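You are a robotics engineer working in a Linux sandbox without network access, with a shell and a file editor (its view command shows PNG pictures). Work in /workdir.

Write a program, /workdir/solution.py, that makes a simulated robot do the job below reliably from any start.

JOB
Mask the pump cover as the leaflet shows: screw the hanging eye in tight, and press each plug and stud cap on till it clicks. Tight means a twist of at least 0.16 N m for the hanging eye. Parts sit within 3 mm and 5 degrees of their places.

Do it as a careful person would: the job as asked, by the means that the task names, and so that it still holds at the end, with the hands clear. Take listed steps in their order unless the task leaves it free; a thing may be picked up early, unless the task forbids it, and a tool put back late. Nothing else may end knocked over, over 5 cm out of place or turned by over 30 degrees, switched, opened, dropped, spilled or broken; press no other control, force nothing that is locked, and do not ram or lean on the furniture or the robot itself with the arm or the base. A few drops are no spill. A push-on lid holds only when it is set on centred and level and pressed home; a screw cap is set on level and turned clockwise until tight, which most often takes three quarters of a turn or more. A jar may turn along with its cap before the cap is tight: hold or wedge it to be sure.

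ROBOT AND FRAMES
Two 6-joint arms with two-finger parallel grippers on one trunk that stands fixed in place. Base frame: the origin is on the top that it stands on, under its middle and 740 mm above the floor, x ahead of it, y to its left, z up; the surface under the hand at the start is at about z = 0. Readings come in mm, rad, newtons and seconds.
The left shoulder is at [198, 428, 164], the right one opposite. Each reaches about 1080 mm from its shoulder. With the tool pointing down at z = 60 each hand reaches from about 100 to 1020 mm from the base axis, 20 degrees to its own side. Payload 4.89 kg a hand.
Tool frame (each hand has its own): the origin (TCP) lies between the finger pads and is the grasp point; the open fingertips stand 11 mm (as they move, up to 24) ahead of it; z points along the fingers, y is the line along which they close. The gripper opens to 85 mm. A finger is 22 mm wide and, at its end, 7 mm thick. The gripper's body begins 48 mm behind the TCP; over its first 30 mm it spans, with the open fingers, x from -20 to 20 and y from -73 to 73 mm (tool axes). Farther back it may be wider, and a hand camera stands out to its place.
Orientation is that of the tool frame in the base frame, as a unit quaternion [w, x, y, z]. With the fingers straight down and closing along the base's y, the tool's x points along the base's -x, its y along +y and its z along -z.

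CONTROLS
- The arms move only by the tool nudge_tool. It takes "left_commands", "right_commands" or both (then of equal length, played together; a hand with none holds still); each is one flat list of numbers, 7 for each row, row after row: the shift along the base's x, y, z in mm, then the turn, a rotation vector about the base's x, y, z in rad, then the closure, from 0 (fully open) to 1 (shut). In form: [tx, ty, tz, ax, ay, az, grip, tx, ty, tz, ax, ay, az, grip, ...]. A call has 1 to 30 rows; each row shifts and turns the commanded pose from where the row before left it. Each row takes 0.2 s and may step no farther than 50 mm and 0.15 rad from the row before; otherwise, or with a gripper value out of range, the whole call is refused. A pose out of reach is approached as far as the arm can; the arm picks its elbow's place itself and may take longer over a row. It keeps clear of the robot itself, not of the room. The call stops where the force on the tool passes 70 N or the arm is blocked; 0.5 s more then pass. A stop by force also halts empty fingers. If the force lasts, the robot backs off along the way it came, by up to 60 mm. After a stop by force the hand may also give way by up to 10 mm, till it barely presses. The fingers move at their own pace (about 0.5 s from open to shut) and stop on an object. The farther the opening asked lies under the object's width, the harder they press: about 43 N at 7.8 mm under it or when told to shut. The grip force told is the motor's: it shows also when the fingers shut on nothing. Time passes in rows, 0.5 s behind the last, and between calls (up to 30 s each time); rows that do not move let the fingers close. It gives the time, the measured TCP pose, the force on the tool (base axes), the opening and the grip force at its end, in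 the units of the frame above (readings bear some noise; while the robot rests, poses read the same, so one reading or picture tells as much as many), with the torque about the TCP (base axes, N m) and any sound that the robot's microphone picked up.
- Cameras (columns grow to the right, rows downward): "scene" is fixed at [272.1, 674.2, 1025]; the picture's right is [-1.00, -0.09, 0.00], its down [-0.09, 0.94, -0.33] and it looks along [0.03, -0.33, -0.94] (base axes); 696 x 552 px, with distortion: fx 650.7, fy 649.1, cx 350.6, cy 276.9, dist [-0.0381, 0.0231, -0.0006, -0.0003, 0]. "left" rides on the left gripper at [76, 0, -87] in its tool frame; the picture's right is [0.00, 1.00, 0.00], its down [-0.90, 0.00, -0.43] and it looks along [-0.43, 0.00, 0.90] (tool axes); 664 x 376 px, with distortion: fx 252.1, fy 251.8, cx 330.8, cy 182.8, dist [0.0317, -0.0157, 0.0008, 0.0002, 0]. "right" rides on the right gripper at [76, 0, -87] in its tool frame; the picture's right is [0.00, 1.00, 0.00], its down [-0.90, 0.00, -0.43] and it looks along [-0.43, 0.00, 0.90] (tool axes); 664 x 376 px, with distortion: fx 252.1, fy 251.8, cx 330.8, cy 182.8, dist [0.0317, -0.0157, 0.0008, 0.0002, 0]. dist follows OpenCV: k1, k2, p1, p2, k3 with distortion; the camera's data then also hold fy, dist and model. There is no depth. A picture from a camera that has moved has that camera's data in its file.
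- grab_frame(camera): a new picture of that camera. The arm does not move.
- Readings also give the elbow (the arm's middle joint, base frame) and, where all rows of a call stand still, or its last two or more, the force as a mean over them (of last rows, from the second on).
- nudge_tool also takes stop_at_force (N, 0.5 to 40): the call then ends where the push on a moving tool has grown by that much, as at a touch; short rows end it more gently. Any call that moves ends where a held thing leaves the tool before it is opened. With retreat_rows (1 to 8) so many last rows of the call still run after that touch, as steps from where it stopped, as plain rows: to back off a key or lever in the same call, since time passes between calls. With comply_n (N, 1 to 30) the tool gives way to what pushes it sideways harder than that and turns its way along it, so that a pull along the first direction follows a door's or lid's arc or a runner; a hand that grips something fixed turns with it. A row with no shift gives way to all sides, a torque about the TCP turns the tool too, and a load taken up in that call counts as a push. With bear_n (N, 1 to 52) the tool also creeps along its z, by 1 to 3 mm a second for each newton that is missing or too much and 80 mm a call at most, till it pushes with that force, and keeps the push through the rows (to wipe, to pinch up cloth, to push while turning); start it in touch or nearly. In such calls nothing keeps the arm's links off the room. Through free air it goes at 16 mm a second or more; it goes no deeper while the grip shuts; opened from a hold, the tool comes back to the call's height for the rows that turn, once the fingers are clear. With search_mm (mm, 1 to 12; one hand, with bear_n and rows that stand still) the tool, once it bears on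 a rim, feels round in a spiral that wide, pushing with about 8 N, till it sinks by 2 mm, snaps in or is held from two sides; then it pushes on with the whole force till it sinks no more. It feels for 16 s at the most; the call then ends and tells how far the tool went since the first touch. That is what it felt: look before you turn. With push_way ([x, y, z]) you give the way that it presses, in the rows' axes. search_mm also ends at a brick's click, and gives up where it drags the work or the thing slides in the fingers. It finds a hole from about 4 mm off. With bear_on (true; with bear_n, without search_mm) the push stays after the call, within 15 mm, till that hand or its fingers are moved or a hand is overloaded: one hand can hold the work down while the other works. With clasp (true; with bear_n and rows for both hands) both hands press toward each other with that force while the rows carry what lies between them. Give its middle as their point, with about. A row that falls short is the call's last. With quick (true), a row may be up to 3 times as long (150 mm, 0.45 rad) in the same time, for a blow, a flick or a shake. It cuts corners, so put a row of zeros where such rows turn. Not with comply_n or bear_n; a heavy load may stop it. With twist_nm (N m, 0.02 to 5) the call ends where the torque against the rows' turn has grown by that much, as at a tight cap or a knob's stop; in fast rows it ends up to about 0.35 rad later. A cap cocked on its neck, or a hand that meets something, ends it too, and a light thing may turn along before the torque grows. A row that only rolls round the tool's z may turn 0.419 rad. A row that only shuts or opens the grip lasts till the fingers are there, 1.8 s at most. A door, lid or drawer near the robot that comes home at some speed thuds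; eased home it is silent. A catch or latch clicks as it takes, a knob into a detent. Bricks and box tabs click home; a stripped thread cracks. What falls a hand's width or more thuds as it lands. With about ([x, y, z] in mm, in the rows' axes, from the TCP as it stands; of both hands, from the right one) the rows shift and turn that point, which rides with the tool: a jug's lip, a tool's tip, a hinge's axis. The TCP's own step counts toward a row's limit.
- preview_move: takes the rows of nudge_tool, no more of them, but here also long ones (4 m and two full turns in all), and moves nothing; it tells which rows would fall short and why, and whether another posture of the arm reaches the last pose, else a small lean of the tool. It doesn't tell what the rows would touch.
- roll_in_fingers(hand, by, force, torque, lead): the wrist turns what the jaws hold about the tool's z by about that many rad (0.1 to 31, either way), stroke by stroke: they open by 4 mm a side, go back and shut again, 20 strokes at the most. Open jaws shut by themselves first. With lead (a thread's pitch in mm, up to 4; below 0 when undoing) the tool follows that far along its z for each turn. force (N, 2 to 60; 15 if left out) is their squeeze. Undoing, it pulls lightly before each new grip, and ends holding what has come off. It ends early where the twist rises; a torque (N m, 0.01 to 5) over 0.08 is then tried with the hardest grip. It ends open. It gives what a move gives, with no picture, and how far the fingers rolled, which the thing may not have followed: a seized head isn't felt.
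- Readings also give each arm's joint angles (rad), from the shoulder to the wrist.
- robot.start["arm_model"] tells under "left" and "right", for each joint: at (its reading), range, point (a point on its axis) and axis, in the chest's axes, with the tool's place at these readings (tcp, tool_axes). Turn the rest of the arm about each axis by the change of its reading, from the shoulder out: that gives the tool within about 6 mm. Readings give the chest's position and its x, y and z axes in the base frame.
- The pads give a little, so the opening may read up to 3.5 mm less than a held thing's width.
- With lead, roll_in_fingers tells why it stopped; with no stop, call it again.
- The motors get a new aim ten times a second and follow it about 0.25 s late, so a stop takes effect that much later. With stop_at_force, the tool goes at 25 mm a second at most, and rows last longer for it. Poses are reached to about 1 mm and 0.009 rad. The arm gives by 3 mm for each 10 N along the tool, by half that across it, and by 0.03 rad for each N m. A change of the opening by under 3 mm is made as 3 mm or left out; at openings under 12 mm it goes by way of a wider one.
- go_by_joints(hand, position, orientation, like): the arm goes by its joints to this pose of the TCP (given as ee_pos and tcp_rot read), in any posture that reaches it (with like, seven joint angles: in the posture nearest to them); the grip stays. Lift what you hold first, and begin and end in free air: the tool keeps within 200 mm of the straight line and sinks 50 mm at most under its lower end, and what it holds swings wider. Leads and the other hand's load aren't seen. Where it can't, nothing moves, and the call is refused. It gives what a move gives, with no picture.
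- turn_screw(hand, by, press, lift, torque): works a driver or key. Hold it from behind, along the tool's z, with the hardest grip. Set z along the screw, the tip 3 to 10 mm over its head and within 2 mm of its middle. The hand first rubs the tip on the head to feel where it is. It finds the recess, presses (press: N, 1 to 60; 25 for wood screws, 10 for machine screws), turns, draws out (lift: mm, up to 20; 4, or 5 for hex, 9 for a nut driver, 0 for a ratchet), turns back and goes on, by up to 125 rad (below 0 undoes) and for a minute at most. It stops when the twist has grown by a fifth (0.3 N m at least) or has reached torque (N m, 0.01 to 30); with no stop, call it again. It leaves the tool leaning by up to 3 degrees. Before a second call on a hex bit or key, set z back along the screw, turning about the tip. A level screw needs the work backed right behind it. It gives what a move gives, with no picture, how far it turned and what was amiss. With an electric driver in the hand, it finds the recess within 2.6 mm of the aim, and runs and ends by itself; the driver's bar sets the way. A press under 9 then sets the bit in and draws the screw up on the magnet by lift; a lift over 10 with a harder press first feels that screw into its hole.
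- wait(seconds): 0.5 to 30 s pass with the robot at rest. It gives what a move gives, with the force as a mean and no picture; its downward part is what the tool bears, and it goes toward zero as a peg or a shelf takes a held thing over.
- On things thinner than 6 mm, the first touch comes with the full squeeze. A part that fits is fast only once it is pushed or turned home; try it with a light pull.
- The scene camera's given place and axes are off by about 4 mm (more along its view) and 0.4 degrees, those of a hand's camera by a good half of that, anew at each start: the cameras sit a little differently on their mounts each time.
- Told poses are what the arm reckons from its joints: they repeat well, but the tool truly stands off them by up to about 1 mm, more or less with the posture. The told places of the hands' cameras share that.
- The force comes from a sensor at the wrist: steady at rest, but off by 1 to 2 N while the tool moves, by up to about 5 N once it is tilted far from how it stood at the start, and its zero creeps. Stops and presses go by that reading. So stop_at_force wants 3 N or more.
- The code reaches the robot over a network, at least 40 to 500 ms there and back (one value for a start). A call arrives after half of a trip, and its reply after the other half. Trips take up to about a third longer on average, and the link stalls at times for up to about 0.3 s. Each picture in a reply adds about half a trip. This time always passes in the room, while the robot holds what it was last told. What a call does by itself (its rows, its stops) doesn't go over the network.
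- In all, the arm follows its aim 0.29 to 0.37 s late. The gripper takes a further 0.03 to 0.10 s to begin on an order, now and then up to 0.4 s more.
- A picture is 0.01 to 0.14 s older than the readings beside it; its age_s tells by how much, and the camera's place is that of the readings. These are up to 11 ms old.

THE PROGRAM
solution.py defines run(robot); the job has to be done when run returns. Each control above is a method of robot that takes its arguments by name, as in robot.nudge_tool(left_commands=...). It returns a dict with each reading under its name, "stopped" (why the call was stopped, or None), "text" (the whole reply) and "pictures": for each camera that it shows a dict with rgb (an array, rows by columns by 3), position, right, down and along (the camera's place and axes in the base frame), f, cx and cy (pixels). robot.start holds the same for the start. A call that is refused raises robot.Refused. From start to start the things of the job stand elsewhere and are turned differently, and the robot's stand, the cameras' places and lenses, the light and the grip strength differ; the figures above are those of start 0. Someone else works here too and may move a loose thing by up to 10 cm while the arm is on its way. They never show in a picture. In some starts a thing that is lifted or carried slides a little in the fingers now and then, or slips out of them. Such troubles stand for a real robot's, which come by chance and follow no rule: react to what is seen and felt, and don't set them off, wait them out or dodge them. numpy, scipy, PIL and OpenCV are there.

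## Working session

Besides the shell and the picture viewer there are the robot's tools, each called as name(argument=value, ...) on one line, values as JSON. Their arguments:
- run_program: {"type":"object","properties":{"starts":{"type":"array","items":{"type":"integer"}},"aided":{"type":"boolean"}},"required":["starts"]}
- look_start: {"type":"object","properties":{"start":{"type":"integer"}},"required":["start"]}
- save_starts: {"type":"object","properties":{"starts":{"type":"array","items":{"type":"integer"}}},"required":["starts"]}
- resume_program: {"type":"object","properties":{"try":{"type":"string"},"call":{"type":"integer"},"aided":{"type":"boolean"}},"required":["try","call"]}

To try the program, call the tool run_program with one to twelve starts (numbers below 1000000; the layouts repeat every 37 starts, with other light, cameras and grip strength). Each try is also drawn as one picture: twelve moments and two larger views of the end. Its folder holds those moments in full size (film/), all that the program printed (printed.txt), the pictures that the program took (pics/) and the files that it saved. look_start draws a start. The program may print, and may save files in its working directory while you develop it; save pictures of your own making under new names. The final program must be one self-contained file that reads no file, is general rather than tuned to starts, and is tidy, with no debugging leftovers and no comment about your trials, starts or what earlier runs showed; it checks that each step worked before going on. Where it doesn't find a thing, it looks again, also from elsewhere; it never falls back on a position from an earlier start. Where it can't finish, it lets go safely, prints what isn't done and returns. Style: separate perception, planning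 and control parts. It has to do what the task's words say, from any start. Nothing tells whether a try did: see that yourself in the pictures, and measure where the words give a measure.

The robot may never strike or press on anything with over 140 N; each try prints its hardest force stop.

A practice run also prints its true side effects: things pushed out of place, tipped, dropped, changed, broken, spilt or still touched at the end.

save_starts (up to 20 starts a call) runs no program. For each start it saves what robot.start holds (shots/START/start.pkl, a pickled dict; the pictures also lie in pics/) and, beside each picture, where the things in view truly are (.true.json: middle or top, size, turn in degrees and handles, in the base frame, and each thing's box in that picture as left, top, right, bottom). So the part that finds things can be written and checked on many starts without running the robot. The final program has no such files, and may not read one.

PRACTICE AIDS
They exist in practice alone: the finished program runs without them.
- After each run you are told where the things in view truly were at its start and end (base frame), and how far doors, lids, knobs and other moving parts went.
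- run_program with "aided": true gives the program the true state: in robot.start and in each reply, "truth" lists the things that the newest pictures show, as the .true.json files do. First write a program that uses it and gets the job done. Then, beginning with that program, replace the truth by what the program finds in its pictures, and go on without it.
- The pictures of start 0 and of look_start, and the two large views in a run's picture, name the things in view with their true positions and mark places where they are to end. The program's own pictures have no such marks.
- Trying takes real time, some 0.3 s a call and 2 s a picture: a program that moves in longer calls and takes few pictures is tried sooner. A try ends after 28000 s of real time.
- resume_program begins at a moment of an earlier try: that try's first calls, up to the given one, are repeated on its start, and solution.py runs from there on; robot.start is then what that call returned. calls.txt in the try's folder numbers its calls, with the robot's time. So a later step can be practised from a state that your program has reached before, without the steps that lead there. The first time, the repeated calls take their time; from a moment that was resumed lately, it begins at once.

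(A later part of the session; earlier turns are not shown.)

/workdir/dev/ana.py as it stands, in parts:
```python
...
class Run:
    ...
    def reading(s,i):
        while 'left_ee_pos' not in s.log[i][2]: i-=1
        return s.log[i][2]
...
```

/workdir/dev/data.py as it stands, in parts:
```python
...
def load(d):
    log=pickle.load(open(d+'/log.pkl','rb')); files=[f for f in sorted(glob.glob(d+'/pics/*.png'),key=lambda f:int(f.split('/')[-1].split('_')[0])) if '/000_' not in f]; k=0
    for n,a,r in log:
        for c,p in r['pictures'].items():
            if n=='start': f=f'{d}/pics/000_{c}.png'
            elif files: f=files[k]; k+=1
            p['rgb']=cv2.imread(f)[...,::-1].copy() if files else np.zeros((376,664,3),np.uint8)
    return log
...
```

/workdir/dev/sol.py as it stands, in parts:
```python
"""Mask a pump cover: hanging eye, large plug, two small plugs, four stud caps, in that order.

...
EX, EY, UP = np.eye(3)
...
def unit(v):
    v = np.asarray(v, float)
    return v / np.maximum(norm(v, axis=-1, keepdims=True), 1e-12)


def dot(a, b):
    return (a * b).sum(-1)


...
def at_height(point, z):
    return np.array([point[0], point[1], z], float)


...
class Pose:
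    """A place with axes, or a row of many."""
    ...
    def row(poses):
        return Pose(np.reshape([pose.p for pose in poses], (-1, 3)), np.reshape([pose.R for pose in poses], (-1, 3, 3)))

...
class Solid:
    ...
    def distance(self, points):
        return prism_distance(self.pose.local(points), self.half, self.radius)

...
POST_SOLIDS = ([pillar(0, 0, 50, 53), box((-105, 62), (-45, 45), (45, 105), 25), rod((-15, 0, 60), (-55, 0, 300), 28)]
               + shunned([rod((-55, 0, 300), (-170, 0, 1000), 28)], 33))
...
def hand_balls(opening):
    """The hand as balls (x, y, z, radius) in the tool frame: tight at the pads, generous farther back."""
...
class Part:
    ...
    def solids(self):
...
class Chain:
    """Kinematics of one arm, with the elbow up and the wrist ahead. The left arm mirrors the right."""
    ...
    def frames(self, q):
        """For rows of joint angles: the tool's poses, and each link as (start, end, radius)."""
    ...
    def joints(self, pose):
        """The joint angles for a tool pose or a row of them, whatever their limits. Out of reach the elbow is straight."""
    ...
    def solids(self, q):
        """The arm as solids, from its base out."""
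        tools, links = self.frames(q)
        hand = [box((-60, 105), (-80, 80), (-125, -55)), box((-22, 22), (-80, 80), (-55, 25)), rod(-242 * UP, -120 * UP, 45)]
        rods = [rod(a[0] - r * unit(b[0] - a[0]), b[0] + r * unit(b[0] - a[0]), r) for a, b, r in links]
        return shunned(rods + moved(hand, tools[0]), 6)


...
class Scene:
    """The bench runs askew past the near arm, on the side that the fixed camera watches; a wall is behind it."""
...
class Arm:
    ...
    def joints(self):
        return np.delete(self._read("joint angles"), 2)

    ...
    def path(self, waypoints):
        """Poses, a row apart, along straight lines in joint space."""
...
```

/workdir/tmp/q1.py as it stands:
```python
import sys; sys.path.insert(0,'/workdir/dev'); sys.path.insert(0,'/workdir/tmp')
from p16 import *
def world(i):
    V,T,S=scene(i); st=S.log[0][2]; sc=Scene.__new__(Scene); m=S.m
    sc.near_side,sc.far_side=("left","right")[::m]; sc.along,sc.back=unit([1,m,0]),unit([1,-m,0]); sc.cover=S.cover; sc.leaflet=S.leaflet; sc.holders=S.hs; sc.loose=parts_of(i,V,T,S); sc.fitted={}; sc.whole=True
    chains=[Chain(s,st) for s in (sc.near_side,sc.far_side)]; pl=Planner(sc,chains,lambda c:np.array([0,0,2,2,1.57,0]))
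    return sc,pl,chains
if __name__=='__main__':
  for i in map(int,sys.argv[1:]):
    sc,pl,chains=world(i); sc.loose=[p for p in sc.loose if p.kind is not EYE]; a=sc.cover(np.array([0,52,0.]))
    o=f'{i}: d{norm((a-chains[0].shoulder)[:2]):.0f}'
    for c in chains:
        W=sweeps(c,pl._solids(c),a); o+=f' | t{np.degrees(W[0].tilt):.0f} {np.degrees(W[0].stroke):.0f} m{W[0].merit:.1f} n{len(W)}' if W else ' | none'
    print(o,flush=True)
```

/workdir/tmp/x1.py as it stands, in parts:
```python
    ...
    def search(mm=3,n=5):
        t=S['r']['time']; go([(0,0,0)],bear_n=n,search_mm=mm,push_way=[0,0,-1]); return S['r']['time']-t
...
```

View /workdir/tmp/s.png

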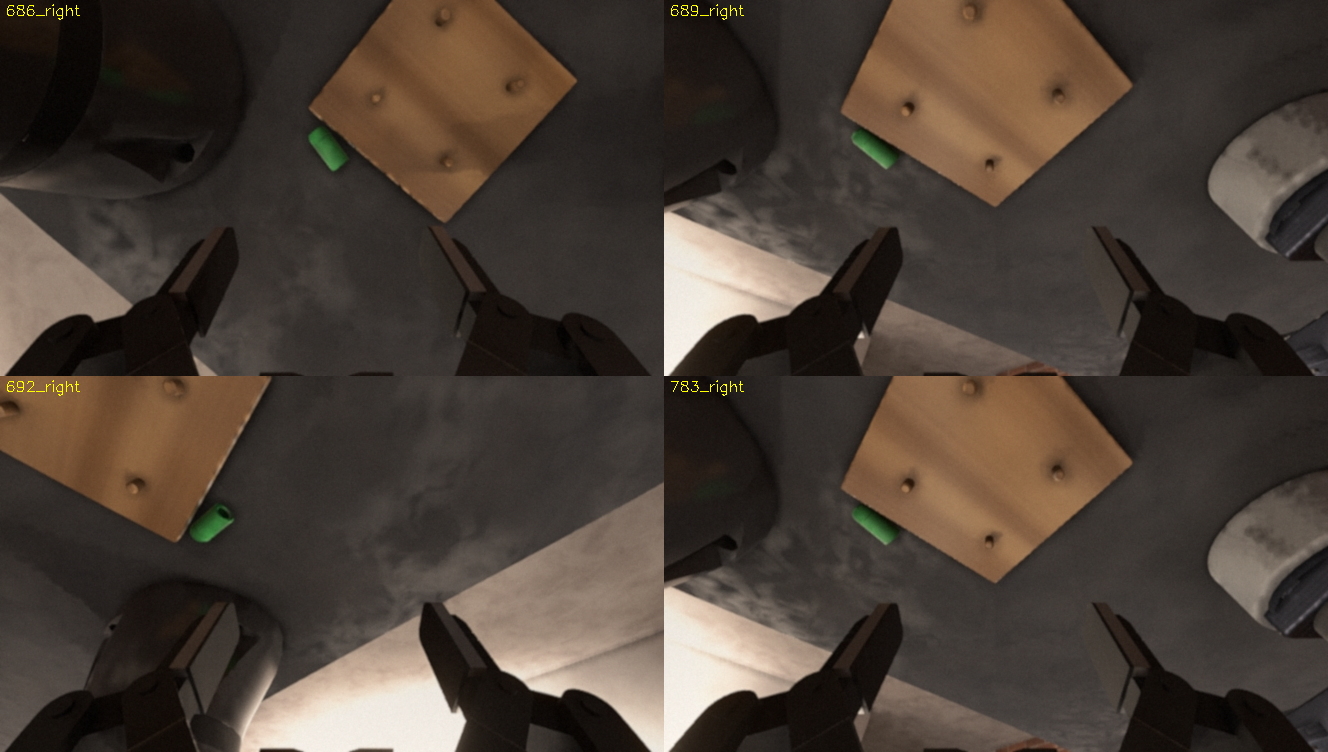

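```bash
cd /workdir && export OMP_NUM_THREADS=1 && cat > tmp/d10.py <<'EOF'
import sys,re; sys.path.insert(0,'/workdir/dev')
from ana import *
from collections import Counter
np.set_printoptions(precision=0,suppress=True,linewidth=220)
out=pickle.load(open('runs/033_start68/probe.pkl','rb'))
R=Run('032_68'); L,Rt=Chain('left',R.start),Chain('right',R.start); ql=np.delete(R.reading(453)['left_joint angles'],2); S=L.solids(ql)[:5]+POST_SOLIDS
print(ql*100)
names=['Lfoot','Lbase','Lsh','Lupper','Lelbow','pfoot','pbrack','pole1','pole2']
base=np.array([60,420,0.])
data=[]
for p,A,w,t in out:
    way=unit(at_height(p-base,0)); Ts=[Pose(base+way*220+UP*150,A),Pose(p+way*50,A),Pose(p,A)]
    m=re.search(r'fall short: row ([\d, ]+) \(row (\d): ([^;]+); short by ([\d.]+) mm and ([\d.]+)',t)
    if 'every row' in t: data+=[(T,w,1,0,k) for k,T in enumerate(Ts)]; continue
    first=int(m[1].split(',')[0]); told=int(m[2])
    data+=[(T,w,1,0,k) for k,T in enumerate(Ts[:first-1])]
    if 'body' in m[3] and told==first: data.append((Ts[first-1],w,0,float(m[4]),first-1))
print(Counter((d[2],d[4]) for d in data))
def feats(T,w):
    q=Rt.joints(T); tools,links=Rt.frames(q); hb=hand_balls(int(w)); groups=[]
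    for a,b,r in links[3:]: groups.append((np.linspace(a[0],b[0],12),r))
    for lo,hi in((-30,99),(-85,-30),(-125,-85),(-300,-125)):
        g=(hb[:,2]>lo)&(hb[:,2]<=hi); groups.append((T(hb[g,:3]),hb[g,3]))
    return np.array([[ (s.distance(P)-r).min() for s in S] for P,r in groups]),q
F,Q=map(np.array,zip(*[feats(d[0],d[1]) for d in data])); ok=np.array([d[2] for d in data])==1; short=np.array([d[3] for d in data]); row=np.array([d[4] for d in data])
gn=['upper','elbow','fore','w1','w2','w3','tips','fing','cam','tube']
print(names); 
for g,r in zip(gn,F[ok].min(0)): print(g,r)
pickle.dump((data,F,Q),open('tmp/d10.pkl','wb'))
for i in np.flatnonzero(~ok&(short<15)&(row>0)):
    k=np.argsort(F[i].ravel())[:3]; print(row[i],short[i],data[i][0].p,[(gn[j//len(S)],names[j%len(S)],round(F[i].ravel()[j])) for j in k],Q[i]*100)
EOF
python3 tmp/d10.py
```

```text
[236. -10.  70.  60. 157.   0.]
Counter({(0, 0): 226, (1, 0): 215, (1, 1): 199, (0, 2): 91, (1, 2): 81, (0, 1): 15})
['Lfoot', 'Lbase', 'Lsh', 'Lupper', 'Lelbow', 'pfoot', 'pbrack', 'pole1', 'pole2']
upper [530. 485. 493. 555. 441. 264. 236. 146.  56.]
elbow [520. 475. 483. 543. 431. 374. 321. 148.  50.]
fore [157. 138. 128. 247. 258. 116.  84.   5.  -2.]
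w1 [150. 135. 124. 245. 252.  35. -21.  -5.  -4.]
w2 [100.  41.  50. 141. 182.  28. -28.  -6.  -8.]
w3 [104.  49.  56. 150. 176. 107.  51.  11.  11.]
tips [ -7.   3.   5. 129. 361. 109.  95. 118. 176.]
fing [ 17.  27.   9. 116. 314.  80.  66.  79. 128.]
cam [ -4.   0. -21.  89. 276.  27.  23.  39.  87.]
tube [ 27.  31.   9. 136. 189.  67.  25.  11.  12.]
2 11.0 [  1. 287.  70.] [('fing', 'Lfoot', 21), ('fing', 'Lsh', 26), ('tips', 'Lfoot', 29)] [ 158.   64.  152.  229.  190. -102.]
2 5.0 [ 84. 277.  57.] [('fing', 'Lfoot', 29), ('fing', 'Lsh', 31), ('tips', 'Lfoot', 32)] [119.  59. 168. 236. 114. 137.]
2 3.0 [ 49. 293.  60.] [('cam', 'Lsh', -1), ('cam', 'Lfoot', 16), ('fing', 'Lfoot', 23)] [127.  62. 159. 229. 119. -87.]
2 13.0 [ 72. 297.  56.] [('tips', 'Lfoot', 18), ('tips', 'Lbase', 28), ('fing', 'Lsh', 31)] [ 124.   61.  189.  305.  119. -272.]
2 8.0 [ 66. 280.  29.] [('fing', 'Lsh', 4), ('fing', 'Lfoot', 9), ('tips', 'Lfoot', 16)] [ 144.   65.  165.  250.  178. -126.]
2 14.0 [ 73. 300.  20.] [('tips', 'Lfoot', 18), ('fing', 'Lfoot', 28), ('tips', 'Lbase', 28)] [120.  68. 180. 283. 106.  30.]
2 13.0 [ 70. 300.  37.] [('tips', 'Lfoot', 25), ('tips', 'Lbase', 35), ('fing', 'Lfoot', 37)] [117.  66. 180. 279.  96. -90.]
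2 11.0 [ 25. 294.  41.] [('fing', 'Lfoot', 9), ('tips', 'Lfoot', 15), ('fing', 'Lsh', 18)] [ 133.   63.  164.  242.  128. -232.]
2 14.0 [ 35. 282.  74.] [('fing', 'Lsh', 14), ('fing', 'Lfoot', 22), ('tips', 'Lfoot', 30)] [ 126.   56.  173.  249.  111. -135.]
2 3.0 [ 66. 291.  80.] [('cam', 'Lsh', 1), ('fing', 'Lsh', 18), ('fing', 'Lfoot', 20)] [137.  59. 153. 224. 155. -84.]
2 14.0 [ 13. 276.  21.] [('fing', 'Lfoot', 22), ('fing', 'Lbase', 32), ('fing', 'Lsh', 36)] [152.  68. 158. 235. 178. -82.]
2 11.0 [ 21. 289.  66.] [('fing', 'Lfoot', 17), ('fing', 'Lsh', 22), ('tips', 'Lfoot', 25)] [ 139.   58.  166.  246.  143. -209.]
2 9.0 [ 52. 299.  69.] [('cam', 'Lsh', 10), ('tips', 'Lfoot', 22), ('fing', 'Lsh', 25)] [131.  57. 172. 261. 133. -75.]
1 12.0 [  7. 274.  22.] [('fing', 'Lfoot', 27), ('fing', 'Lbase', 37), ('tube', 'Lsh', 40)] [ 139.   63.  166.  241.  138. -200.]
2 9.0 [ 82. 290.  48.] [('tips', 'Lfoot', 22), ('tips', 'Lbase', 32), ('fing', 'Lfoot', 40)] [ 121.   61.  188.  298.  117. -122.]
2 14.0 [ 80. 301.  66.] [('cam', 'Lsh', -13), ('cam', 'Lfoot', 8), ('cam', 'Lbase', 11)] [ 132.   64.  149.  219.  146. -101.]
2 6.0 [ 81. 278.  46.] [('fing', 'Lsh', 4), ('fing', 'Lfoot', 9), ('fing', 'Lbase', 19)] [ 132.   61.  162.  234.  149. -179.]
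2 11.0 [  9. 277.  41.] [('fing', 'Lfoot', 20), ('fing', 'Lsh', 27), ('fing', 'Lbase', 30)] [ 141.   61.  163.  236.  145. -107.]
2 8.0 [ 10. 264.  23.] [('fing', 'Lfoot', 33), ('fing', 'Lbase', 43), ('cam', 'Lsh', 50)] [141.  62. 168. 241. 148. 130.]
2 14.0 [ 73. 315.  89.] [('cam', 'Lsh', -21), ('cam', 'Lbase', -5), ('fing', 'Lsh', 4)] [141.  63. 148. 228. 168.  -6.]
2 9.0 [ 21. 293.  39.] [('cam', 'Lsh', 10), ('cam', 'Lfoot', 14), ('fing', 'Lfoot', 18)] [150.  70. 146. 220. 175. 100.]
2 11.0 [-10. 271.  22.] [('fing', 'Lfoot', 27), ('fing', 'Lbase', 37), ('tips', 'Lfoot', 44)] [140.  62. 171. 250. 136. 167.]
1 13.0 [ 24. 242.  36.] [('w2', 'pbrack', -7), ('w1', 'pbrack', -1), ('w2', 'pole1', 5)] [127.  63. 210. 340. 117. 170.]
2 13.0 [ 80. 285.  70.] [('fing', 'Lsh', -8), ('fing', 'Lfoot', 6), ('fing', 'Lbase', 16)] [ 133.   59.  159.  231.  151. -232.]
2 9.0 [ 68. 278.  62.] [('fing', 'Lsh', 7), ('fing', 'Lfoot', 15), ('fing', 'Lbase', 25)] [131.  59. 159. 226. 140.  72.]
2 11.0 [ 21. 313.  37.] [('tips', 'Lfoot', 19), ('fing', 'Lfoot', 23), ('tips', 'Lbase', 29)] [123.  73. 184. 308.  91.  67.]
2 10.0 [ 76. 281.  69.] [('fing', 'Lsh', 1), ('fing', 'Lfoot', 2), ('fing', 'Lbase', 12)] [ 137.   61.  153.  220.  160. -148.]
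2 9.0 [ 24. 300.  47.] [('cam', 'Lsh', 12), ('fing', 'Lfoot', 21), ('tips', 'Lfoot', 23)] [137.  62. 168. 257. 140.  76.]
2 3.0 [ 33. 292.  33.] [('cam', 'Lsh', 9), ('cam', 'Lfoot', 20), ('fing', 'Lfoot', 28)] [141.  64. 163. 246. 156.  65.]
2 4.0 [ 58. 287.  80.] [('cam', 'Lsh', 2), ('fing', 'Lsh', 25), ('cam', 'Lbase', 25)] [141.  58. 156. 229. 164.  45.]
2 6.0 [ 71. 292.  79.] [('cam', 'Lsh', 9), ('fing', 'Lsh', 11), ('fing', 'Lfoot', 18)] [133.  61. 149. 215. 148.  27.]
2 9.0 [ 52. 276.  37.] [('fing', 'Lsh', 15), ('fing', 'Lfoot', 22), ('tips', 'Lfoot', 29)] [ 138.   60.  176.  266.  156. -163.]
2 8.0 [ 68. 294.  40.] [('tips', 'Lfoot', 22), ('tips', 'Lbase', 32), ('cam', 'Lsh', 36)] [127.  62. 186. 296. 128. -92.]
2 14.0 [ 53. 287.  57.] [('fing', 'Lfoot', 22), ('tips', 'Lfoot', 22), ('cam', 'Lsh', 27)] [139.  58. 172. 260. 157.  73.]
```

```bash
cd /workdir && export OMP_NUM_THREADS=1 && cat > tmp/d11.py <<'EOF'
import sys,re; sys.path.insert(0,'/workdir/dev')
from ana import *
np.set_printoptions(precision=0,suppress=True,linewidth=220)
data,F,Q=pickle.load(open('tmp/d10.pkl','rb'))
ok=np.array([d[2] for d in data])==1; short=np.array([d[3] for d in data]); row=np.array([d[4] for d in data])
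sel=(row==2)
T=Pose.row([d[0] for d in data])[sel]; ok=ok[sel]; short=short[sel]; W=np.array([d[1] for d in data])[sel]
def score(d):
    o=np.argsort(d); e=[(ok[o][:k].sum()+(~ok[o][k:]).sum()) for k in range(len(o))]; k=int(np.argmin(e)); return e[k],round(d[o][k])
def dist(P): return norm(P[...,:2]-[60,420],axis=-1)
for w in (None,0,40,85):
    for zlo in (-30,-85,-300):
        d=[]
        for i in range(len(ok)):
            hb=hand_balls(int(W[i] if w is None else w)); hb=hb[(hb[:,2]>zlo)&(hb[:,0]<50)]; d.append((dist(T[i](hb[:,:3]))-hb[:,3]).min())
        print(w,zlo,score(np.array(d)))
res=[]
for x in (0,10,20):
  for y in (0,20,30,40,50,60,70):
    for z in (-60,-40,-20,0,10,20):
        d=np.min([dist(T.p+T.R@np.array([a*x,b*y,z])) for a in (-1,1) for b in (-1,1)],0); res.append((*score(d),x,y,z))
print(sorted(res)[:12], len(ok))
EOF
python3 tmp/d11.py; python3 - <<'EOF'
import sys; sys.path.insert(0,'/workdir/dev')
from ana import *
R=Run('032_68'); print(R.reading(453)['right_gripper_width'], R.log[453][0])
EOF
```

```text
None -30 (np.int64(24), 100)
None -85 (np.int64(17), 95)
None -300 (np.int64(26), 94)
0 -30 (np.int64(27), 112)
0 -85 (np.int64(19), 102)
0 -300 (np.int64(30), 92)
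40 -30 (np.int64(18), 103)
40 -85 (np.int64(17), 94)
40 -300 (np.int64(24), 92)
85 -30 (np.int64(16), 94)
85 -85 (np.int64(17), 91)
85 -300 (np.int64(22), 91)
[(np.int64(15), 91, 20, 60, 0), (np.int64(15), 91, 20, 60, 10), (np.int64(15), 101, 10, 50, 0), (np.int64(15), 113, 0, 40, 0), (np.int64(15), 118, 0, 40, -20), (np.int64(16), 95, 10, 50, 10), (np.int64(16), 95, 20, 60, -20), (np.int64(16), 98, 10, 60, 0), (np.int64(16), 103, 10, 40, 10), (np.int64(16), 106, 0, 50, 0), (np.int64(16), 107, 10, 50, -20), (np.int64(16), 110, 10, 50, -40)] 172
85.2 nudge_tool
```

```bash
cd /workdir && cat dev/src/28_scene.py dev/src/26_parts.py
```

```text
# ======================================================================================
# Perception: what is known of the bench
# ======================================================================================

def solids_of(parts):
    return [solid for part in parts for solid in part.solids()]


def seated_pose(cover, seat, depth, yaw=0.0):
    """A part, upright, with its lower end that far past the mouth of its seat."""
    return cover @ Pose(np.add(seat.mouth, UP * (seat.kind.foot - depth)), turn(UP * yaw))


class Scene:
    """The bench runs askew past the near arm, on the side that the fixed camera watches; a wall is behind it."""
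    FRONT, WALL = -340.0, 480.0

    def __init__(self, start):
        camera = start["pictures"]["scene"]
        (_, y, z), (_, dy, dz) = camera["position"], camera["along"]
        side = 1 if y + dy * (100 - z) / dz > 0 else -1
        self.near_side, self.far_side = ("left", "right")[::side]
        self.along, self.back = unit([1, side, 0]), unit([1, -side, 0])
        self.cover = self.leaflet = None
        self.holders = []   # as solids
        self.loose = []     # the parts that are still to be fitted
        self.fitted = {}    # the parts that are home, by their seats
        self.whole = False  # whether the last survey still holds

    def place(self, along, back, z=0.0):
        return np.multiply.outer(along, self.along) + np.multiply.outer(back, self.back) + UP * z

    def places(self, alongs, backs):
        return self.place(*np.meshgrid(alongs, backs)).reshape(-1, 3)

    def strip(self, front, back, top, start=-2000.0):
        """A solid that runs along the bench."""
        ends = self.place(np.array([start, 2000]), 0.0) @ np.cross(UP, self.back)
        return box((front, back), ends, (0, top)).moved(flat_pose(0, 0, azimuth_of(self.back)))

    def on_bench(self, point):
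        return -250 < point @ self.along < 950 and self.FRONT + 20 < point @ self.back < 380

    def free_seats(self, kind):
        return [seat for seat in SEATS if seat.kind is kind and seat not in self.fitted]

    def loose_of(self, kind):
        return [part for part in self.loose if part.kind is kind]

    def cover_solids(self):
        return moved(COVER_SOLIDS, self.cover) + solids_of(self.fitted.values()) if self.cover else []

    def solids(self, without=None):
        """All that an arm has to keep clear of; a generous guess stands in for what has not been found."""
        solids = [BENCH, self.strip(self.WALL, 900, 2000)] + POST_SOLIDS + self.holders + self.cover_solids()
        if self.leaflet:
            solids += moved(LEAFLET_SOLIDS, self.leaflet)
        else:
            solids += [self.strip(160, self.WALL, 150, 30), self.strip(230, self.WALL, 280, 30)]
        if not self.whole:
            solids.append(self.strip(self.FRONT, self.WALL, 70))
        parts = [part for part in self.loose if part.clear or part.kind is not EYE]
        return solids + solids_of(part for part in parts if without is None or part.pose is not without.pose)

    def hiders(self):
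        return self.cover_solids() + self.holders + POST_SOLIDS

    def spot_cover(self, views):
        score, pose = find_cover(views, self.places(np.arange(0, 800, 4), np.arange(-240, 240, 4)))
        if score < 0.45:
            raise Failure("the cover was not found")
        self.cover = pose

    def spot_leaflet(self, views):
        score, pose = find_leaflet(views, self.places(np.arange(100, 700, 16), np.arange(100, 340, 12)), self.back)
        self.leaflet = pose if score > 0.3 else None

    def spot_holders(self, views):
        woods = blob_places(shades_of(views, "wood", self._unsearched()), 16, 6000)
        seeds, self.holders = thinned(filter(self.on_bench, woods), 25), []
        for pattern, solids in ((block_pattern, BLOCK_SOLIDS), (board_pattern, BOARD_SOLIDS)):
            score, pose = find_holder(views, pattern, seeds)
            if score > 0.4:
                self.holders += moved(solids, pose)
                seeds = [seed for seed in seeds if norm(seed - pose.p) > 60]

    def refit_cover(self, views, parts=()):
        """Follows the cover if it has been pushed a little; the given parts may hide some of it."""
        def fit_from(pose):
            return fit_cover(views, pose, (4, 3, 2, 1.5, 1), solids_of([*self.fitted.values(), *parts]))

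        fit = fit_from(self.cover)
        if fit.support < 0.5 and len(views) > 1:
            rough = climb(shades_of(views, "light"), cover_pattern(4), self.cover, level_spread(6, 0.04))[1]
            fit = max(fit, fit_from(rough), key=lambda fit: fit.support)
        if fit.support < 0.3:
            self.whole = False
            raise Failure("the cover is not where it was")
        if fit.pose.gap(self.cover)[0] + 100 * fit.pose.gap(self.cover)[1] > 0.8:
            self.move_cover(fit.pose)

    def move_cover(self, pose):
        change = at_bench(pose) @ self.cover.inverse()
        self.fitted = {seat: replace(part, pose=change @ part.pose) for seat, part in self.fitted.items()}
        self.cover = at_bench(pose)

    def _unsearched(self):
        leaflet = moved(LEAFLET_SOLIDS, self.leaflet) if self.leaflet else []
        return [replace(solid, radius=solid.radius + 15) for solid in POST_SOLIDS] + leaflet + solids_of(self.fitted.values())

    def _images(self, views, kind):
        if kind is EYE:
            return {view: steel_image(view, self._unsearched(), self.holders, self.cover) for view in views}
        return shades_of(views, kind.colour, self._unsearched())

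    def review(self, views, middle=None, radius=120.0):
        """Searches the views for loose parts, about a place or all over."""
        def within(point):
            return self.on_bench(point) and (middle is None or norm((point - middle)[:2]) < radius)

        if middle is None:
            self.loose = []
        for kind in filter(self.free_seats, (EYE, *COLOURED)):
            found = find_parts(self._images(views, kind), kind, self.hiders(), within)
            if kind is EYE and (middle is None or norm(self.cover(EYE_SEAT.mouth) - middle) < 80):
                standing = self.standing_part(views, EYE_SEAT)
                found += [standing] if standing and standing.support > (0.46 if middle is None else 0.38) else []
            self._merge(kind, found, within)

    def _merge(self, kind, found, searched):
        """Lets clear finds displace older beliefs; unclear ones only fill gaps."""
        def beside(part, others, gap):
            return any(norm(part.pose.p - other.pose.p) < gap for other in others)

        clear, wanted = [part for part in found if part.clear], len(self.free_seats(kind))
        older = [part for part in self.loose_of(kind) if not beside(part, clear, 12)]
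        upheld = [part for part in older if not searched(part.pose.p) or part.clear and beside(part, found, 25)]
        parts = clear + upheld + [part for part in found if not beside(part, clear + upheld, 25)]
        parts += [part for part in older if not beside(part, parts, 12)]
        if kind is EYE:     # other things may look like it, so the next best guesses are kept too
            parts, wanted = sorted(parts, key=lambda part: -part.likeness), 3
        self.loose = [part for part in self.loose if part.kind is not kind] + parts[:wanted]

    def doubt(self, parts):
        """Notes that these parts have to be looked at again."""
        self.loose = [replace(part, support=0.0) if part in parts else part for part in self.loose]

    def lose(self, kind, place):
        """Notes that a part has fallen somewhere about a place."""
        self.loose.append(Part(kind, lying_pose(kind, place, 0.0), support=0.0, likeness=1.0))

    def aligned(self, seat, part, depth):
        """A part that stands in a seat, set straight and that deep."""
        return replace(part, pose=seated_pose(self.cover, seat, depth, azimuth_of(self.cover.R.T @ part.pose.R[:, 0])))

    def seat_under(self, part, seats=None):
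        """The one of the seats, or else of the free ones, that a part stands in; None if there is none."""
        for seat in seats or self.free_seats(part.kind):
            offset = part.pose.p - seated_pose(self.cover, seat, seat.depth).p
            if norm(offset[:2]) < 3.5 and offset[2] < seat.depth - 2 and angle_between(part.pose.axis, UP) < rad(14):
                return seat
        return None

    def is_home(self, seat, part):
        return part is not None and norm(part.pose.p - seated_pose(self.cover, seat, seat.depth + seat.travel).p) < 2.8

    def standing_part(self, views, seat):
        """The part that the views show standing in a seat; None if they show none."""
        ways = product((seat.depth, seat.depth + seat.travel), around(12)[:6]) if seat.kind is EYE else [(seat.depth, 0)]
        starts = [seated_pose(self.cover, seat, *way) for way in ways]
        others = [solid for solid in self.hiders() if solid.distance(starts[0].p) > 0]
        fit = max((fit_freely(views, seat.kind, start, (4, 3, 2, 1.5), others, 2.0, 0.06) for start in starts), key=lambda fit: fit.support)
        part = Part(seat.kind, fit.pose, fit.support, 1.0)
        return part if fit.support > (0.28 if seat.kind is EYE else 0.45) and self.seat_under(part, [seat]) else None

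    def spots(self, near):
        """Clear places on the bench for laying a part down, those on the way from a place to the cover first."""
        places = self.places(np.arange(50, 800, 25), np.arange(-200, 200, 25))
        room = np.min([solid.distance(places + UP * 10) for solid in self.solids()[1:]], 0)
        way = norm(places - near, axis=1) + norm(places - self.cover.p, axis=1) - 3 * np.minimum(room, 110)
        return thinned([places[k] for k in np.argsort(way) if room[k] > 55], 70)
# ======================================================================================
# Perception: the loose parts
# ======================================================================================

SUPPORTS = (0.0, BOARD[2], BLOCK[2])    # the heights of what a part may rest on


def sloped(azimuth, slope):
    return heading(azimuth) * np.cos(slope) + UP * np.sin(slope)


def lying_pose(kind, place, azimuth, support=0.0):
    """A part on its side, with its top end toward the azimuth."""
    return Pose(at_height(place, support + kind.rest_height), axes_from(sloped(azimuth, kind.rest_slope)))


def excess_light(view, plain):
    """By how much each pixel is brighter than the plain pixels about it."""
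    light, gaps = view.shade("light"), cv2.dilate((~plain).astype(np.uint8), np.ones((3, 3)))
    ground = cv2.inpaint((np.nan_to_num(light[::4, ::4]) * 10).astype(np.uint8), gaps[::4, ::4].copy(), 2, cv2.INPAINT_NS)
    ground = cv2.medianBlur(ground, int(14 * view.focal[0] / max(view.camera.p[2], 120)) | 1)
    return light - cv2.resize(ground, light.shape[::-1]).astype(np.float32) / 10


def steel_image(view, hidden, holders, cover):
    """From 0 to 1, how like steel each pixel is: brighter than the bench or the cover's plate about it, or paler than wood."""
    coloured = cv2.dilate(sum(view.shade(kind.colour) > 0.5 for kind in COLOURED).astype(np.uint8), np.ones((5, 5))) > 0
    shown = (view.clear > 0) & (view.covered_by(view.links, 1) == 0)
    searched = shown & (view.covered_by(moved(COVER_BRIGHT, cover), 1) + view.covered_by(hidden, 3) == 0)
    if not searched.any():
        return np.full(searched.shape, np.nan, np.float32)
    yellow = view.shade("yellow") - np.quantile(view.shade("yellow")[searched], 0.3)
    unlike_wood = np.clip((0.24 - yellow) / 0.09, 0, 1)
    plain = searched & (unlike_wood > 0.5)
    by_cover, raised = (view.covered_by(moved(solids, cover), 2) for solids in (COVER_SOLIDS, COVER_SOLIDS[1:]))
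    on_cover = cv2.erode(by_cover, np.ones((9, 9))) > 0
    over_plate = np.where(by_cover, excess_light(view, plain & on_cover & (raised == 0)), np.inf)
    over_bench = np.where(on_cover, np.inf, excess_light(view, plain & (by_cover == 0)))
    steel = np.clip(np.minimum(over_plate, over_bench) / 1.3, 0, 1) * unlike_wood
    wood = searched & (cv2.erode(view.covered_by(holders), np.ones((5, 5))) > 0)
    if wood.any() and np.median(yellow[wood]) > 0.15:
        steel[wood] = np.clip((0.85 - yellow[wood] / np.median(yellow[wood])) / 0.3, 0, 1)
    return np.where(searched, steel * ~coloured, np.where(shown, 0.25, np.nan)).astype(np.float32)


def rough_pose(images, kind, seed):
    """The pose near a seed in which a part matches best: (score, pose)."""
    ways = [UP] + [sloped(a, rad(s)) for s, count in ((0, 14), (30, 14), (60, 8)) for a in around(count)]
    if kind is EYE:
        places = np.vstack([grid(at_height(seed, z), 14 + z / 3, 5) for z in range(7, 56, 7)])
        rings = best_matches(images, ring_pattern(), places, np.array([axes_from(way) for way in ways]) @ turn(-EY * np.pi / 2), 6, 12)
        starts = [best_matches(images, part_pattern(kind), ring.p[None], ring.R @ turn(np.outer(around(20), EX)))[0] for ring in rings]
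    else:
        places = np.vstack([grid(at_height(seed, kind.rest_height + z), 15, 5) for z in (0, 6, 12, 21, 36)])
        core = Pattern(kind.colour, np.array([(r * s, 45 * s) for s in heading(around(8)) for r in (0, 4)]))
        middles = np.array([pose.p for pose in best_matches(images, core, places, np.eye(3)[None], 12)])
        starts = best_matches(images, part_pattern(kind, 3), middles, np.array([axes_from(s * way) for way in ways for s in (-1, 1)]), 4, 16)
    lying = np.array([lying_pose(kind, seed, a).R for a in around(24)])
    starts += best_matches(images, part_pattern(kind, 3), grid(at_height(seed, kind.rest_height), 15, 3), lying)
    spread = np.array([2, 2, 2, 0.15, 0.15, 0.15])
    return max((climb(images, part_pattern(kind), pose, spread) for pose in starts), key=lambda pair: pair[0])


def resting(kind, pose, solids):
    """The stable pose that is close to this one; None if there is none. Near the solids a part may lean."""
    balls, slope = part_balls(kind), np.arcsin(np.clip(pose.axis[2], -1, 1))
    alone = all((solid.distance(pose(balls[:, :3])) - balls[:, 3]).min() > 5 for solid in solids)
    height_slack, slope_slack = (4.0, rad(15)) if alone else (2.5, rad(6))
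    if kind is not EYE and abs(slope) > np.pi / 2 - slope_slack:
        return Pose(pose.p, axes_from(UP * np.sign(slope)))
    for support in SUPPORTS:
        lying = lying_pose(kind, pose.p, azimuth_of(pose.axis), support)
        if (abs(lying.p[2] - pose.p[2]) < height_slack and abs(slope - kind.rest_slope) < slope_slack
                and (kind is not EYE or abs(pose.R[2, 1]) < 1.2 * slope_slack)):
            return lying
    return None


def seam_depth(views, pose):
    """How clearly the dark seam near a cap's closed end shows where this pose has it."""
    heights, valleys = CAP_SEAM + np.arange(-2, 2.1, 0.25), []
    for view in views:
        arc = CAP.radius_at(CAP_SEAM) * heading(azimuth_of(pose.local(view.camera.p)) + np.linspace(-0.9, 0.9, 13))
        light = view.sample(view.shade("light"), view.project(pose(heights[:, None, None] * UP + arc)))
        valleys.append(np.nan_to_num((light[:-10] + light[10:]) / 2 - light[5:-5]).clip(-0.3, 0.3).mean(1))
    return float(np.mean(valleys, 0).max())


def end_for_end(pose):
    return pose @ Pose(np.zeros(3), turn(EX * np.pi))


def fit_any_way(views, kind, pose, hiders):
    """Fits a part from a rough pose, either end first; if that fits badly, then also from the ways it may rest there."""
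    def best_from(starts):
        fits = [fit_freely(views, kind, start, (3.5, 3, 2, 1.5), hiders) for start in starts]
        return max(fits, key=lambda fit: fit.support + (1.5 * seam_depth(views, fit.pose) if kind is CAP else 0))

    fit = best_from([pose] if kind is EYE else [pose, end_for_end(pose)])
    if kind is not EYE and fit.support < 0.6:
        ways = [UP, -UP] + [sloped(azimuth, kind.rest_slope) for azimuth in around(8)]
        fit = best_from([fit.pose] + [Pose(fit.pose.p, axes_from(way)) for way in ways])
    return fit


def find_parts(images, kind, hiders, within):
    """The parts of a kind at the places that within accepts, best first; images maps views to how like it each pixel is."""
    views, found, tried = list(images), [], []
    for _ in range(16):
        seeds = [seed for seed in blob_places(images, kind.rest_height + 5, 150 if kind is EYE else 110)
                 if within(seed) and all(norm(seed - other) > 12 for other in tried)]
        if not seeds:
            break
        seed = max(seeds, key=lambda s: sum(np.exp(-norm(s - other) / 10) for other in seeds))
        score, pose = rough_pose(images, kind, seed)
        enough = score > (0.25 if kind is EYE else 0.4)
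        if not enough or norm(pose.p - seed) > 12:
            tried.append(seed)
        if enough:
            fit = fit_any_way(views, kind, pose, hiders)
            found.append(Part(kind, resting(kind, fit.pose, hiders) or fit.pose, fit.support, score))
            for view, image in images.items():
                image *= 1 - view.covered_by(found[-1].solids(), 1)
    return sorted(found, key=lambda part: -part.likeness)


def still_there(view, part, hiders):
    """Whether a picture shows a part where it was found; true also if too little of it is in sight."""
    fit = fit_freely([view], part.kind, part.pose, (2.5, 1.5), hiders, 1.0, 0.04)
    return fit.seen < 30 or (fit.support > 0.45 * part.support and fit.pose.gap(part.pose)[0] < 3)
```

```bash
cd /workdir && cat dev/data.py tmp/ed.py; ls tmp/*.py dev/*.py | tr '\n' ' '; cat shots/31/pics/000_scene.true.json | head -c 900
```

```text
import pickle,glob,cv2,numpy as np,sys
sys.path.insert(0,'/workdir/dev')
import sol
from sol import *
np.set_printoptions(precision=2,suppress=True,linewidth=170)
def load(d):
    log=pickle.load(open(d+'/log.pkl','rb')); files=[f for f in sorted(glob.glob(d+'/pics/*.png'),key=lambda f:int(f.split('/')[-1].split('_')[0])) if '/000_' not in f]; k=0
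    for n,a,r in log:
        for c,p in r['pictures'].items():
            if n=='start': f=f'{d}/pics/000_{c}.png'
            elif files: f=files[k]; k+=1
            p['rgb']=cv2.imread(f)[...,::-1].copy() if files else np.zeros((376,664,3),np.uint8)
    return log
def views_of(log):
    V=[]; m={'left':Mount(),'right':Mount()}
    for n,a,r in log:
        if 'left_ee_pos' in r: last=r
        if n=='grab_frame':
            s=a['camera']; P=Pose(np.array(last[s+'_ee_pos']),Rotation.from_quat(np.roll(last[s+'_tcp_rot'],-1)).as_matrix())
            v=View(r['pictures'][s],m[s],P,last[s+'_gripper_width']); v.truth=r.get('truth',[]); v.side=s; V.append(v)
    return V
RUNS={int(d.split('start')[1]):d for d in sorted(glob.glob('/workdir/runs/01[6-9]_start*'))}
IDS=sorted(RUNS)
def data(i):
    log=load(RUNS[i]); V=views_of(log); T={}
    for v in V[:5][::-1]:
        for t in v.truth: T[(t['name'],tuple(t['centre']))]=t
    return log,V,list(T.values())
def named(T,n): return [t for t in T if t['name']==n]
def sheet(ims,cols,out='/workdir/tmp/a.png'):
    h=max(i.shape[0] for i in ims); w=max(i.shape[1] for i in ims)
    ims=[np.pad(i if i.ndim==3 else np.dstack([i]*3),((0,h-i.shape[0]),(0,w-i.shape[1]),(0,0))) for i in ims]
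    while len(ims)%cols: ims.append(np.zeros_like(ims[0]))
    cv2.imwrite(out,np.vstack([np.hstack(ims[r:r+cols]) for r in range(0,len(ims),cols)])[...,::-1].clip(0,255).astype(np.uint8))
def crop(v,p,half=45,size=240,pts=None):
    s=v.scale(p)*half; c=v.project(p); k=size/2/s
    M=np.array([[k,0,size/2-k*c[0]],[0,k,size/2-k*c[1]]]); im=cv2.warpAffine(v.rgb,M,(size,size),flags=cv2.INTER_CUBIC)
    if pts is not None:
        for u in v.project(pts)@M[:,:2].T+M[:,2]: cv2.circle(im,tuple(np.round(u).astype(int).tolist()),0,(255,255,0),2 if size>300 else 1)
    return im
CAL=pickle.load(open('/workdir/tmp/cal.pkl','rb'))
def scene(i):
    """calibrated views, truth and truth-based big things"""
    log,V,T=data(i); V[0].mount.step=CAL[i][2]; S=type('S',(),{})(); S.log=log; S.m=m=1 if V[0].side=='left' else -1; S.U,S.W=unit([1,m,0]),unit([1,-m,0])
    fp=lambda t,d=0:flat_pose(*t['centre'][:2],rad(t['yaw']+d))
    S.cover=Pose(*CAL[i][:2]); t=named(T,'leaflet')[0]; lf=fp(t) if fp(t).R[:,1]@S.W>0 else fp(t,180); S.leaflet=lf@Pose(np.array([0,-96.,0]))
    S.block=fp(named(T,'plug block')[0]); S.board=fp(named(T,'peg board')[0]); S.chain=Chain(V[0].side,log[0][2])
    mv=lambda L,P:[s.moved(P) for s in L]
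    S.cs,S.ls,S.hs=mv(COVER_SOLIDS,S.cover),mv(LEAFLET_SOLIDS,S.leaflet),mv(BLOCK_SOLIDS,S.block)+mv(BOARD_SOLIDS,S.board)
    return V,T,S
def sub(f,a,b,n=1):
    p='/workdir/dev/src/'+f; s=open(p).read(); assert a in s,(f,a); open(p,'w').write(s.replace(a,b,n))
def between(f,a,b,new):
    p='/workdir/dev/src/'+f; s=open(p).read(); i=s.index(a); j=s.index(b,i) if b else len(s); open(p,'w').write(s[:i]+new+s[j:])
dev/ana.py dev/build.py dev/cov0.py dev/data.py dev/exp.py dev/lib0.py dev/sol.py dev/x_drop.py dev/x_dropa.py dev/x_preview.py dev/x_probe68.py dev/x_record.py dev/x_survey.py tmp/a1.py tmp/a10.py tmp/a11.py tmp/a12.py tmp/a13.py tmp/a14.py tmp/a15.py tmp/a2.py tmp/a3.py tmp/a4.py tmp/a5.py tmp/a6.py tmp/a7.py tmp/a8.py tmp/a9.py tmp/b1.py tmp/b2.py tmp/b3.py tmp/b4.py tmp/c1.py tmp/c2.py tmp/c3.py tmp/c4.py tmp/d1.py tmp/d10.py tmp/d11.py tmp/d2.py tmp/d3.py tmp/d4.py tmp/d5.py tmp/d6.py tmp/d7.py tmp/d8.py tmp/d9.py tmp/e1.py tmp/e2.py tmp/e3.py tmp/e4.py tmp/e5.py tmp/ed.py tmp/lint.py tmp/mont.py tmp/p1.py tmp/p10.py tmp/p11.py tmp/p12.py tmp/p13.py tmp/p14.py tmp/p15.py tmp/p16.py tmp/p17.py tmp/p18.py tmp/p19.py tmp/p2.py tmp/p20.py tmp/p21.py tmp/p22.py tmp/p23.py tmp/p3.py tmp/p4.py tmp/p5.py tmp/p6.py tmp/p7.py tmp/p8.py tmp/p9.py tmp/q1.py tmp/q2.py tmp/q3.py tmp/q4.py tmp/q5.py tmp/q6.py tmp/sheet.py tmp/solution_027.py tmp/solution_030.py tmp/solution_031.py tmp/t1.py tmp/t2.py tmp/t3.py tmp/t4.py tmp/t5.py tmp/truth.py tmp/x1.py cat: shots/31/pics/000_scene.true.json: No such file or directory
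```

```bash
cd /workdir && cat tmp/q6.py; echo ------; cat tmp/truth.py; ls shots/3 shots/3/* | head -20; python3 tmp/truth.py 2>&1 | head -20 | cut -c1-250
```

```text
import sys,pickle,cv2,numpy as np
ims=[]
for f in sys.argv[1:]:
    res,cs,far=pickle.load(open(f'tmp/mc_{f}.pkl','rb')); im=np.full((800,800,3),255,np.uint8); sg=np.sign(np.mean([r[0][1] for r in res]))
    px=lambda p:np.round(np.stack([p[...,0]+130,650-sg*p[...,1]],-1)).astype(np.int32)
    for c in cs:
        if c[:,2].min()<150: cv2.polylines(im,[cv2.convexHull(px(c))],True,(120,120,120),1)
    for p,a,r,g in res:
        h=np.array([np.cos(a),np.sin(a),0])*12; cv2.line(im,tuple(px(p-h).tolist()),tuple(px(p+h).tolist()),{'d':(0,170,0),'r':(255,120,0),'-':(0,0,255)}[r],4)
    ims.append(im)
cv2.imwrite('tmp/a.png',np.hstack(ims))
------
import json,os,pickle,numpy as np
ids=sorted(int(x) for x in os.listdir('shots') if os.path.exists(f'shots/{x}/start.pkl'))
for i in ids:
    T={}
    for c in ['scene','left','right']:
        for t in json.load(open(f'shots/{i}/pics/000_{c}.true.json'))['things']:
            T[(t['name'],tuple(t['centre']))]=t
    d=pickle.load(open(f'shots/{i}/start.pkl','rb'))
    print('---',i,'cam',d['pictures']['scene']['position'],d['pictures']['scene']['rgb'].shape,round(d['pictures']['scene']['f']),d['pictures']['left']['rgb'].shape,d['pictures']['left']['f'],'L',d['left_ee_pos'],'R',d['right_ee_pos'], d['arm_model']['left']['point'][0],d['chest position'])
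    print('   ','; '.join(f"{t['name'].replace('pump ','').replace('stud ','').replace('hanging ','')} {[int(x) for x in t['centre']]} y{t['yaw']:.0f} t{t['tilt']}" for k,t in sorted(T.items())))
shots/3/start.pkl

shots/3:
pics
start.pkl

shots/3/pics:
000_left.json
000_left.png
000_left.true.json
000_right.json
000_right.png
000_right.true.json
000_scene.json
000_scene.png
000_scene.true.json
--- 0 cam [ 272.1  674.2 1025. ] (552, 696, 3) 651 (376, 664, 3) 252.1 L [170.5, 810.6, 264.1] R [466.2, 87.7, 261.4] [60.0, 420.0, 0.0] [-0.0, -0.3, 164.1]
    eye [372, 201, 8] y-79 t100; large plug [370, 534, 22] y-129 t0; leaflet [520, 72, 133] y-147 t0; cover [270, 276, 25] y-134 t0; small plug [192, 412, 7] y-130 t82; small plug [479, 592, 7] y91 t82; cap [46, 164, 19] y4 t90; cap [296, 153, 7] y12
--- 1 cam [-722.5 -241.8  424.1] (552, 696, 3) 701 (376, 664, 3) 252.1 L [313.5, 787.0, 309.5] R [385.6, 49.3, 325.8] [60.0, 420.0, 0.0] [-0.1, 0.1, 163.9]
    eye [427, 415, 8] y96 t100; large plug [456, 269, 17] y113 t0; leaflet [504, -2, 133] y-136 t0; peg board [159, 103, 11] y-135 t0; cover [332, 190, 25] y129 t0; small plug [206, 317, 7] y-70 t82; small plug [356, 357, 7] y5 t82; cap [120, 226, 7]
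--- 2 cam [-493.6 -148.4  317.1] (552, 696, 3) 701 (376, 664, 3) 252.1 L [358.4, 499.3, 311.2] R [385.8, 44.2, 305.2] [60.0, 420.0, 0.0] [0.0, -0.3, 164.1]
    eye [312, 381, 8] y57 t100; large plug [215, 309, 17] y153 t0; leaflet [521, 37, 133] y-127 t0; peg board [63, 117, 11] y-134 t0; plug block [363, 448, 11] y-124 t0; cover [286, 193, 25] y-135 t0; small plug [455, 557, 7] y43 t82; small plug [529
--- 3 cam [303.9 677.6 980.5] (552, 696, 3) 701 (376, 664, 3) 252.1 L [286.0, 763.1, 256.4] R [387.2, 23.1, 350.7] [60.0, 420.0, 0.0] [-0.1, 0.0, 164.0]
    eye [297, 577, 8] y151 t100; large plug [590, 423, 17] y-156 t0; leaflet [523, 88, 133] y-151 t0; plug block [360, 519, 11] y-116 t0; cover [277, 255, 25] y43 t0; small plug [498, 471, 7] y-2 t82; small plug [512, 332, 7] y-116 t82; cap [67, 243,
--- 4 cam [-104.   -21.7  839.9] (552, 696, 3) 335 (376, 664, 3) 252.1 L [472.2, -47.0, 294.9] R [304.1, -777.5, 276.1] [60.0, 420.0, 0.0] [0.1, -0.0, 163.9]
    eye [97, -124, 25] y104 t57; large plug [-37, -155, 17] y-119 t0; leaflet [576, -147, 133] y-32 t0; peg board [428, -442, 11] y-45 t0; cover [272, -270, 25] y-45 t0; small plug [184, 14, 7] y-177 t82; small plug [313, -138, 7] y59 t82; cap [114, 
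--- 5 cam [ 641.  1437.4  391. ] (552, 696, 3) 701 (376, 664, 3) 252.1 L [439.7, 607.2, 254.0] R [471.9, 58.2, 252.7] [60.0, 420.0, 0.0] [-0.2, -0.2, 163.9]
    eye [550, 407, 8] y-172 t100; large plug [488, 262, 17] y178 t0; leaflet [576, 79, 133] y-129 t0; peg board [133, 66, 11] y-139 t0; plug block [455, 386, 11] y-140 t0; cover [314, 204, 25] y-130 t0; small plug [309, 397, 7] y-85 t82; small plug [
--- 6 cam [  53.6 -339.9  963. ] (552, 696, 3) 649 (376, 664, 3) 252.1 L [559.8, -37.6, 322.2] R [446.9, -477.1, 244.8] [60.0, 420.0, 0.0] [-0.0, -0.0, 163.9]
    eye [312, -131, 8] y122 t100; large plug [216, -396, 17] y-173 t0; leaflet [464, -30, 133] y-42 t0; peg board [482, -441, 11] y-38 t0; cover [266, -274, 25] y-45 t0; small plug [130, 11, 7] y118 t82; small plug [223, -85, 7] y161 t82; cap [364, -
--- 7 cam [-692.6 -290.   921. ] (552, 696, 3) 701 (376, 664, 3) 252.1 L [157.9, 799.8, 279.2] R [387.0, 35.2, 261.0] [60.0, 420.0, 0.0] [0.0, -0.0, 164.1]
    eye [576, 361, 8] y-133 t100; large plug [325, 161, 17] y75 t0; leaflet [432, -6, 133] y-120 t0; peg board [88, 103, 11] y-135 t0; plug block [449, 378, 11] y-135 t0; cover [247, 247, 25] y-135 t0; small plug [333, 427, 7] y21 t82; cap [108, -25,
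--- 8 cam [-642.6 -102.4 1050.2] (552, 696, 3) 701 (376, 664, 3) 252.1 L [474.1, -23.3, 265.2] R [303.3, -776.7, 337.0] [60.0, 420.0, 0.0] [0.1, -0.0, 164.0]
    eye [346, -100, 8] y33 t100; large plug [13, -133, 17] y139 t0; leaflet [488, -10, 133] y-37 t0; plug block [120, -64, 11] y-45 t0; cover [283, -212, 25] y-45 t0; small plug [85, -227, 7] y-16 t82; small plug [175, -349, 7] y-81 t82; cap [227, -2
--- 9 cam [-392.1  -55.7  750.5] (552, 696, 3) 678 (376, 664, 3) 252.1 L [289.3, 765.8, 350.4] R [474.0, 25.2, 297.2] [60.0, 420.0, 0.0] [-0.0, -0.0, 163.9]
    eye [576, 427, 8] y-17 t100; large plug [483, 555, 17] y-127 t0; leaflet [382, 37, 133] y-131 t0; cover [239, 316, 25] y-116 t0; small plug [305, 533, 7] y-55 t82; small plug [479, 350, 7] y16 t82; cap [72, 228, 14] y103 t55; cap [144, 109, 7] y-
```

```bash
cd /workdir && export OMP_NUM_THREADS=1 && cat tmp/q5.py; cat > tmp/lay.py <<'EOF'
import sys; sys.path.insert(0,'/workdir/dev')
from ana import *
L={}
for d in sorted(glob.glob('runs/0[23]*_start*/obj.pkl'),reverse=True):
    d=d[:-8]; n=int(d.split('start')[1])%37
    if n in L: continue
    log=pickle.load(open(d+'/log.pkl','rb')); T=[]
    for name,a,r in log[:45]:
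        for t in r.get('truth',[]):
            if not any(t['name']==u['name'] and norm(np.subtract(t['centre'],u['centre']))<5 for u in T): T.append(t)
    if len(T)>=12: L[n]=(log[0][2],T)
print(len(L),set(range(37))-set(L),[ (n,len(L[n][1])) for n in L if len(L[n][1])!=12]); pickle.dump(L,open('tmp/layouts.pkl','wb'))
im=np.full((800,1200,3),255,np.uint8); col={'hanging eye':(0,0,0),'large plug':(0,0,255),'small plug':(255,0,0),'stud cap':(0,170,0)}
for n,(st,T) in L.items():
    S=Scene(st); px=lambda p:(int(np.dot(p,S.along)+250),int(400-np.dot(p,S.back)))
    for t in T:
        if t['name'] in col: cv2.circle(im,px(t['centre']),5,col[t['name']],-1)
        else: cv2.putText(im,{'pump cover':'C','leaflet':'L','peg board':'P','plug block':'B'}.get(t['name'],'?'),px(t['centre']),0,.4,(120,120,120))
cv2.circle(im,px([0,0,0]),53,(0,0,0)); cv2.circle(im,px([60,420*(1 if S.near_side=='left' else -1),0]),72,(0,0,0)); cv2.imwrite('tmp/a.png',im); print(T[0])
EOF
python3 tmp/lay.py
```

```text
import sys; sys.path.insert(0,'/workdir/dev'); sys.path.insert(0,'/workdir/tmp')
from q1 import *
i=int(sys.argv[1]); kind={'c':CAP,'s':SMALL_PLUG,'e':EYE,'l':LARGE_PLUG}[sys.argv[2]]; T=float(sys.argv[3])
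sc,pl,chains=world(i); sc.loose=[]; sc.fitted={s:Part(s.kind,seated_pose(sc.cover,s,s.depth)) for s in SEATS[:{CAP:6,SMALL_PLUG:3,EYE:0,LARGE_PLUG:1}[kind]]}
rng=np.random.default_rng(1); bases=[pillar(*c.shoulder[:2],100,75) for c in chains]; obst=sc.solids()[2:]+bases; t0=time.time(); res=[]; far=0
while time.time()-t0<T:
    p=sc.place(rng.uniform(-50,800),rng.uniform(-300,260)); part=Part(kind,lying_pose(kind,p,rng.uniform(0,7)) if kind is not LARGE_PLUG else Pose(p+16.5*UP)); b=part_balls(kind)
    d=[(s.distance(part.pose(b[:,:3]))-b[:,3]).min() for s in obst]; gap=min(d)
    if gap<0: continue
    if gap>45: far+=1; continue
    try: plan=pl.transfer([part],chains); r='d' if plan.direct else 'r'
    except Failure: r='-'
    res.append((p,azimuth_of(part.pose.axis),r,gap))
pickle.dump((res,[s.corners for s in obst],far),open(f'tmp/mc_{i}_{sys.argv[2]}.pkl','wb'))
print(i,kind.name,len(res),'near,',far,'far; none:',sum(r[2]=='-' for r in res),'relay',sum(r[2]=='r' for r in res))
37 set() []
{'name': 'pump cover', 'centre': [293.0, 218.0, 25.0], 'size': [220.0, 150.0, 50.0], 'yaw': -139.0, 'tilt': 0, 'foot_top_z': [0.0, 50.0]}
```

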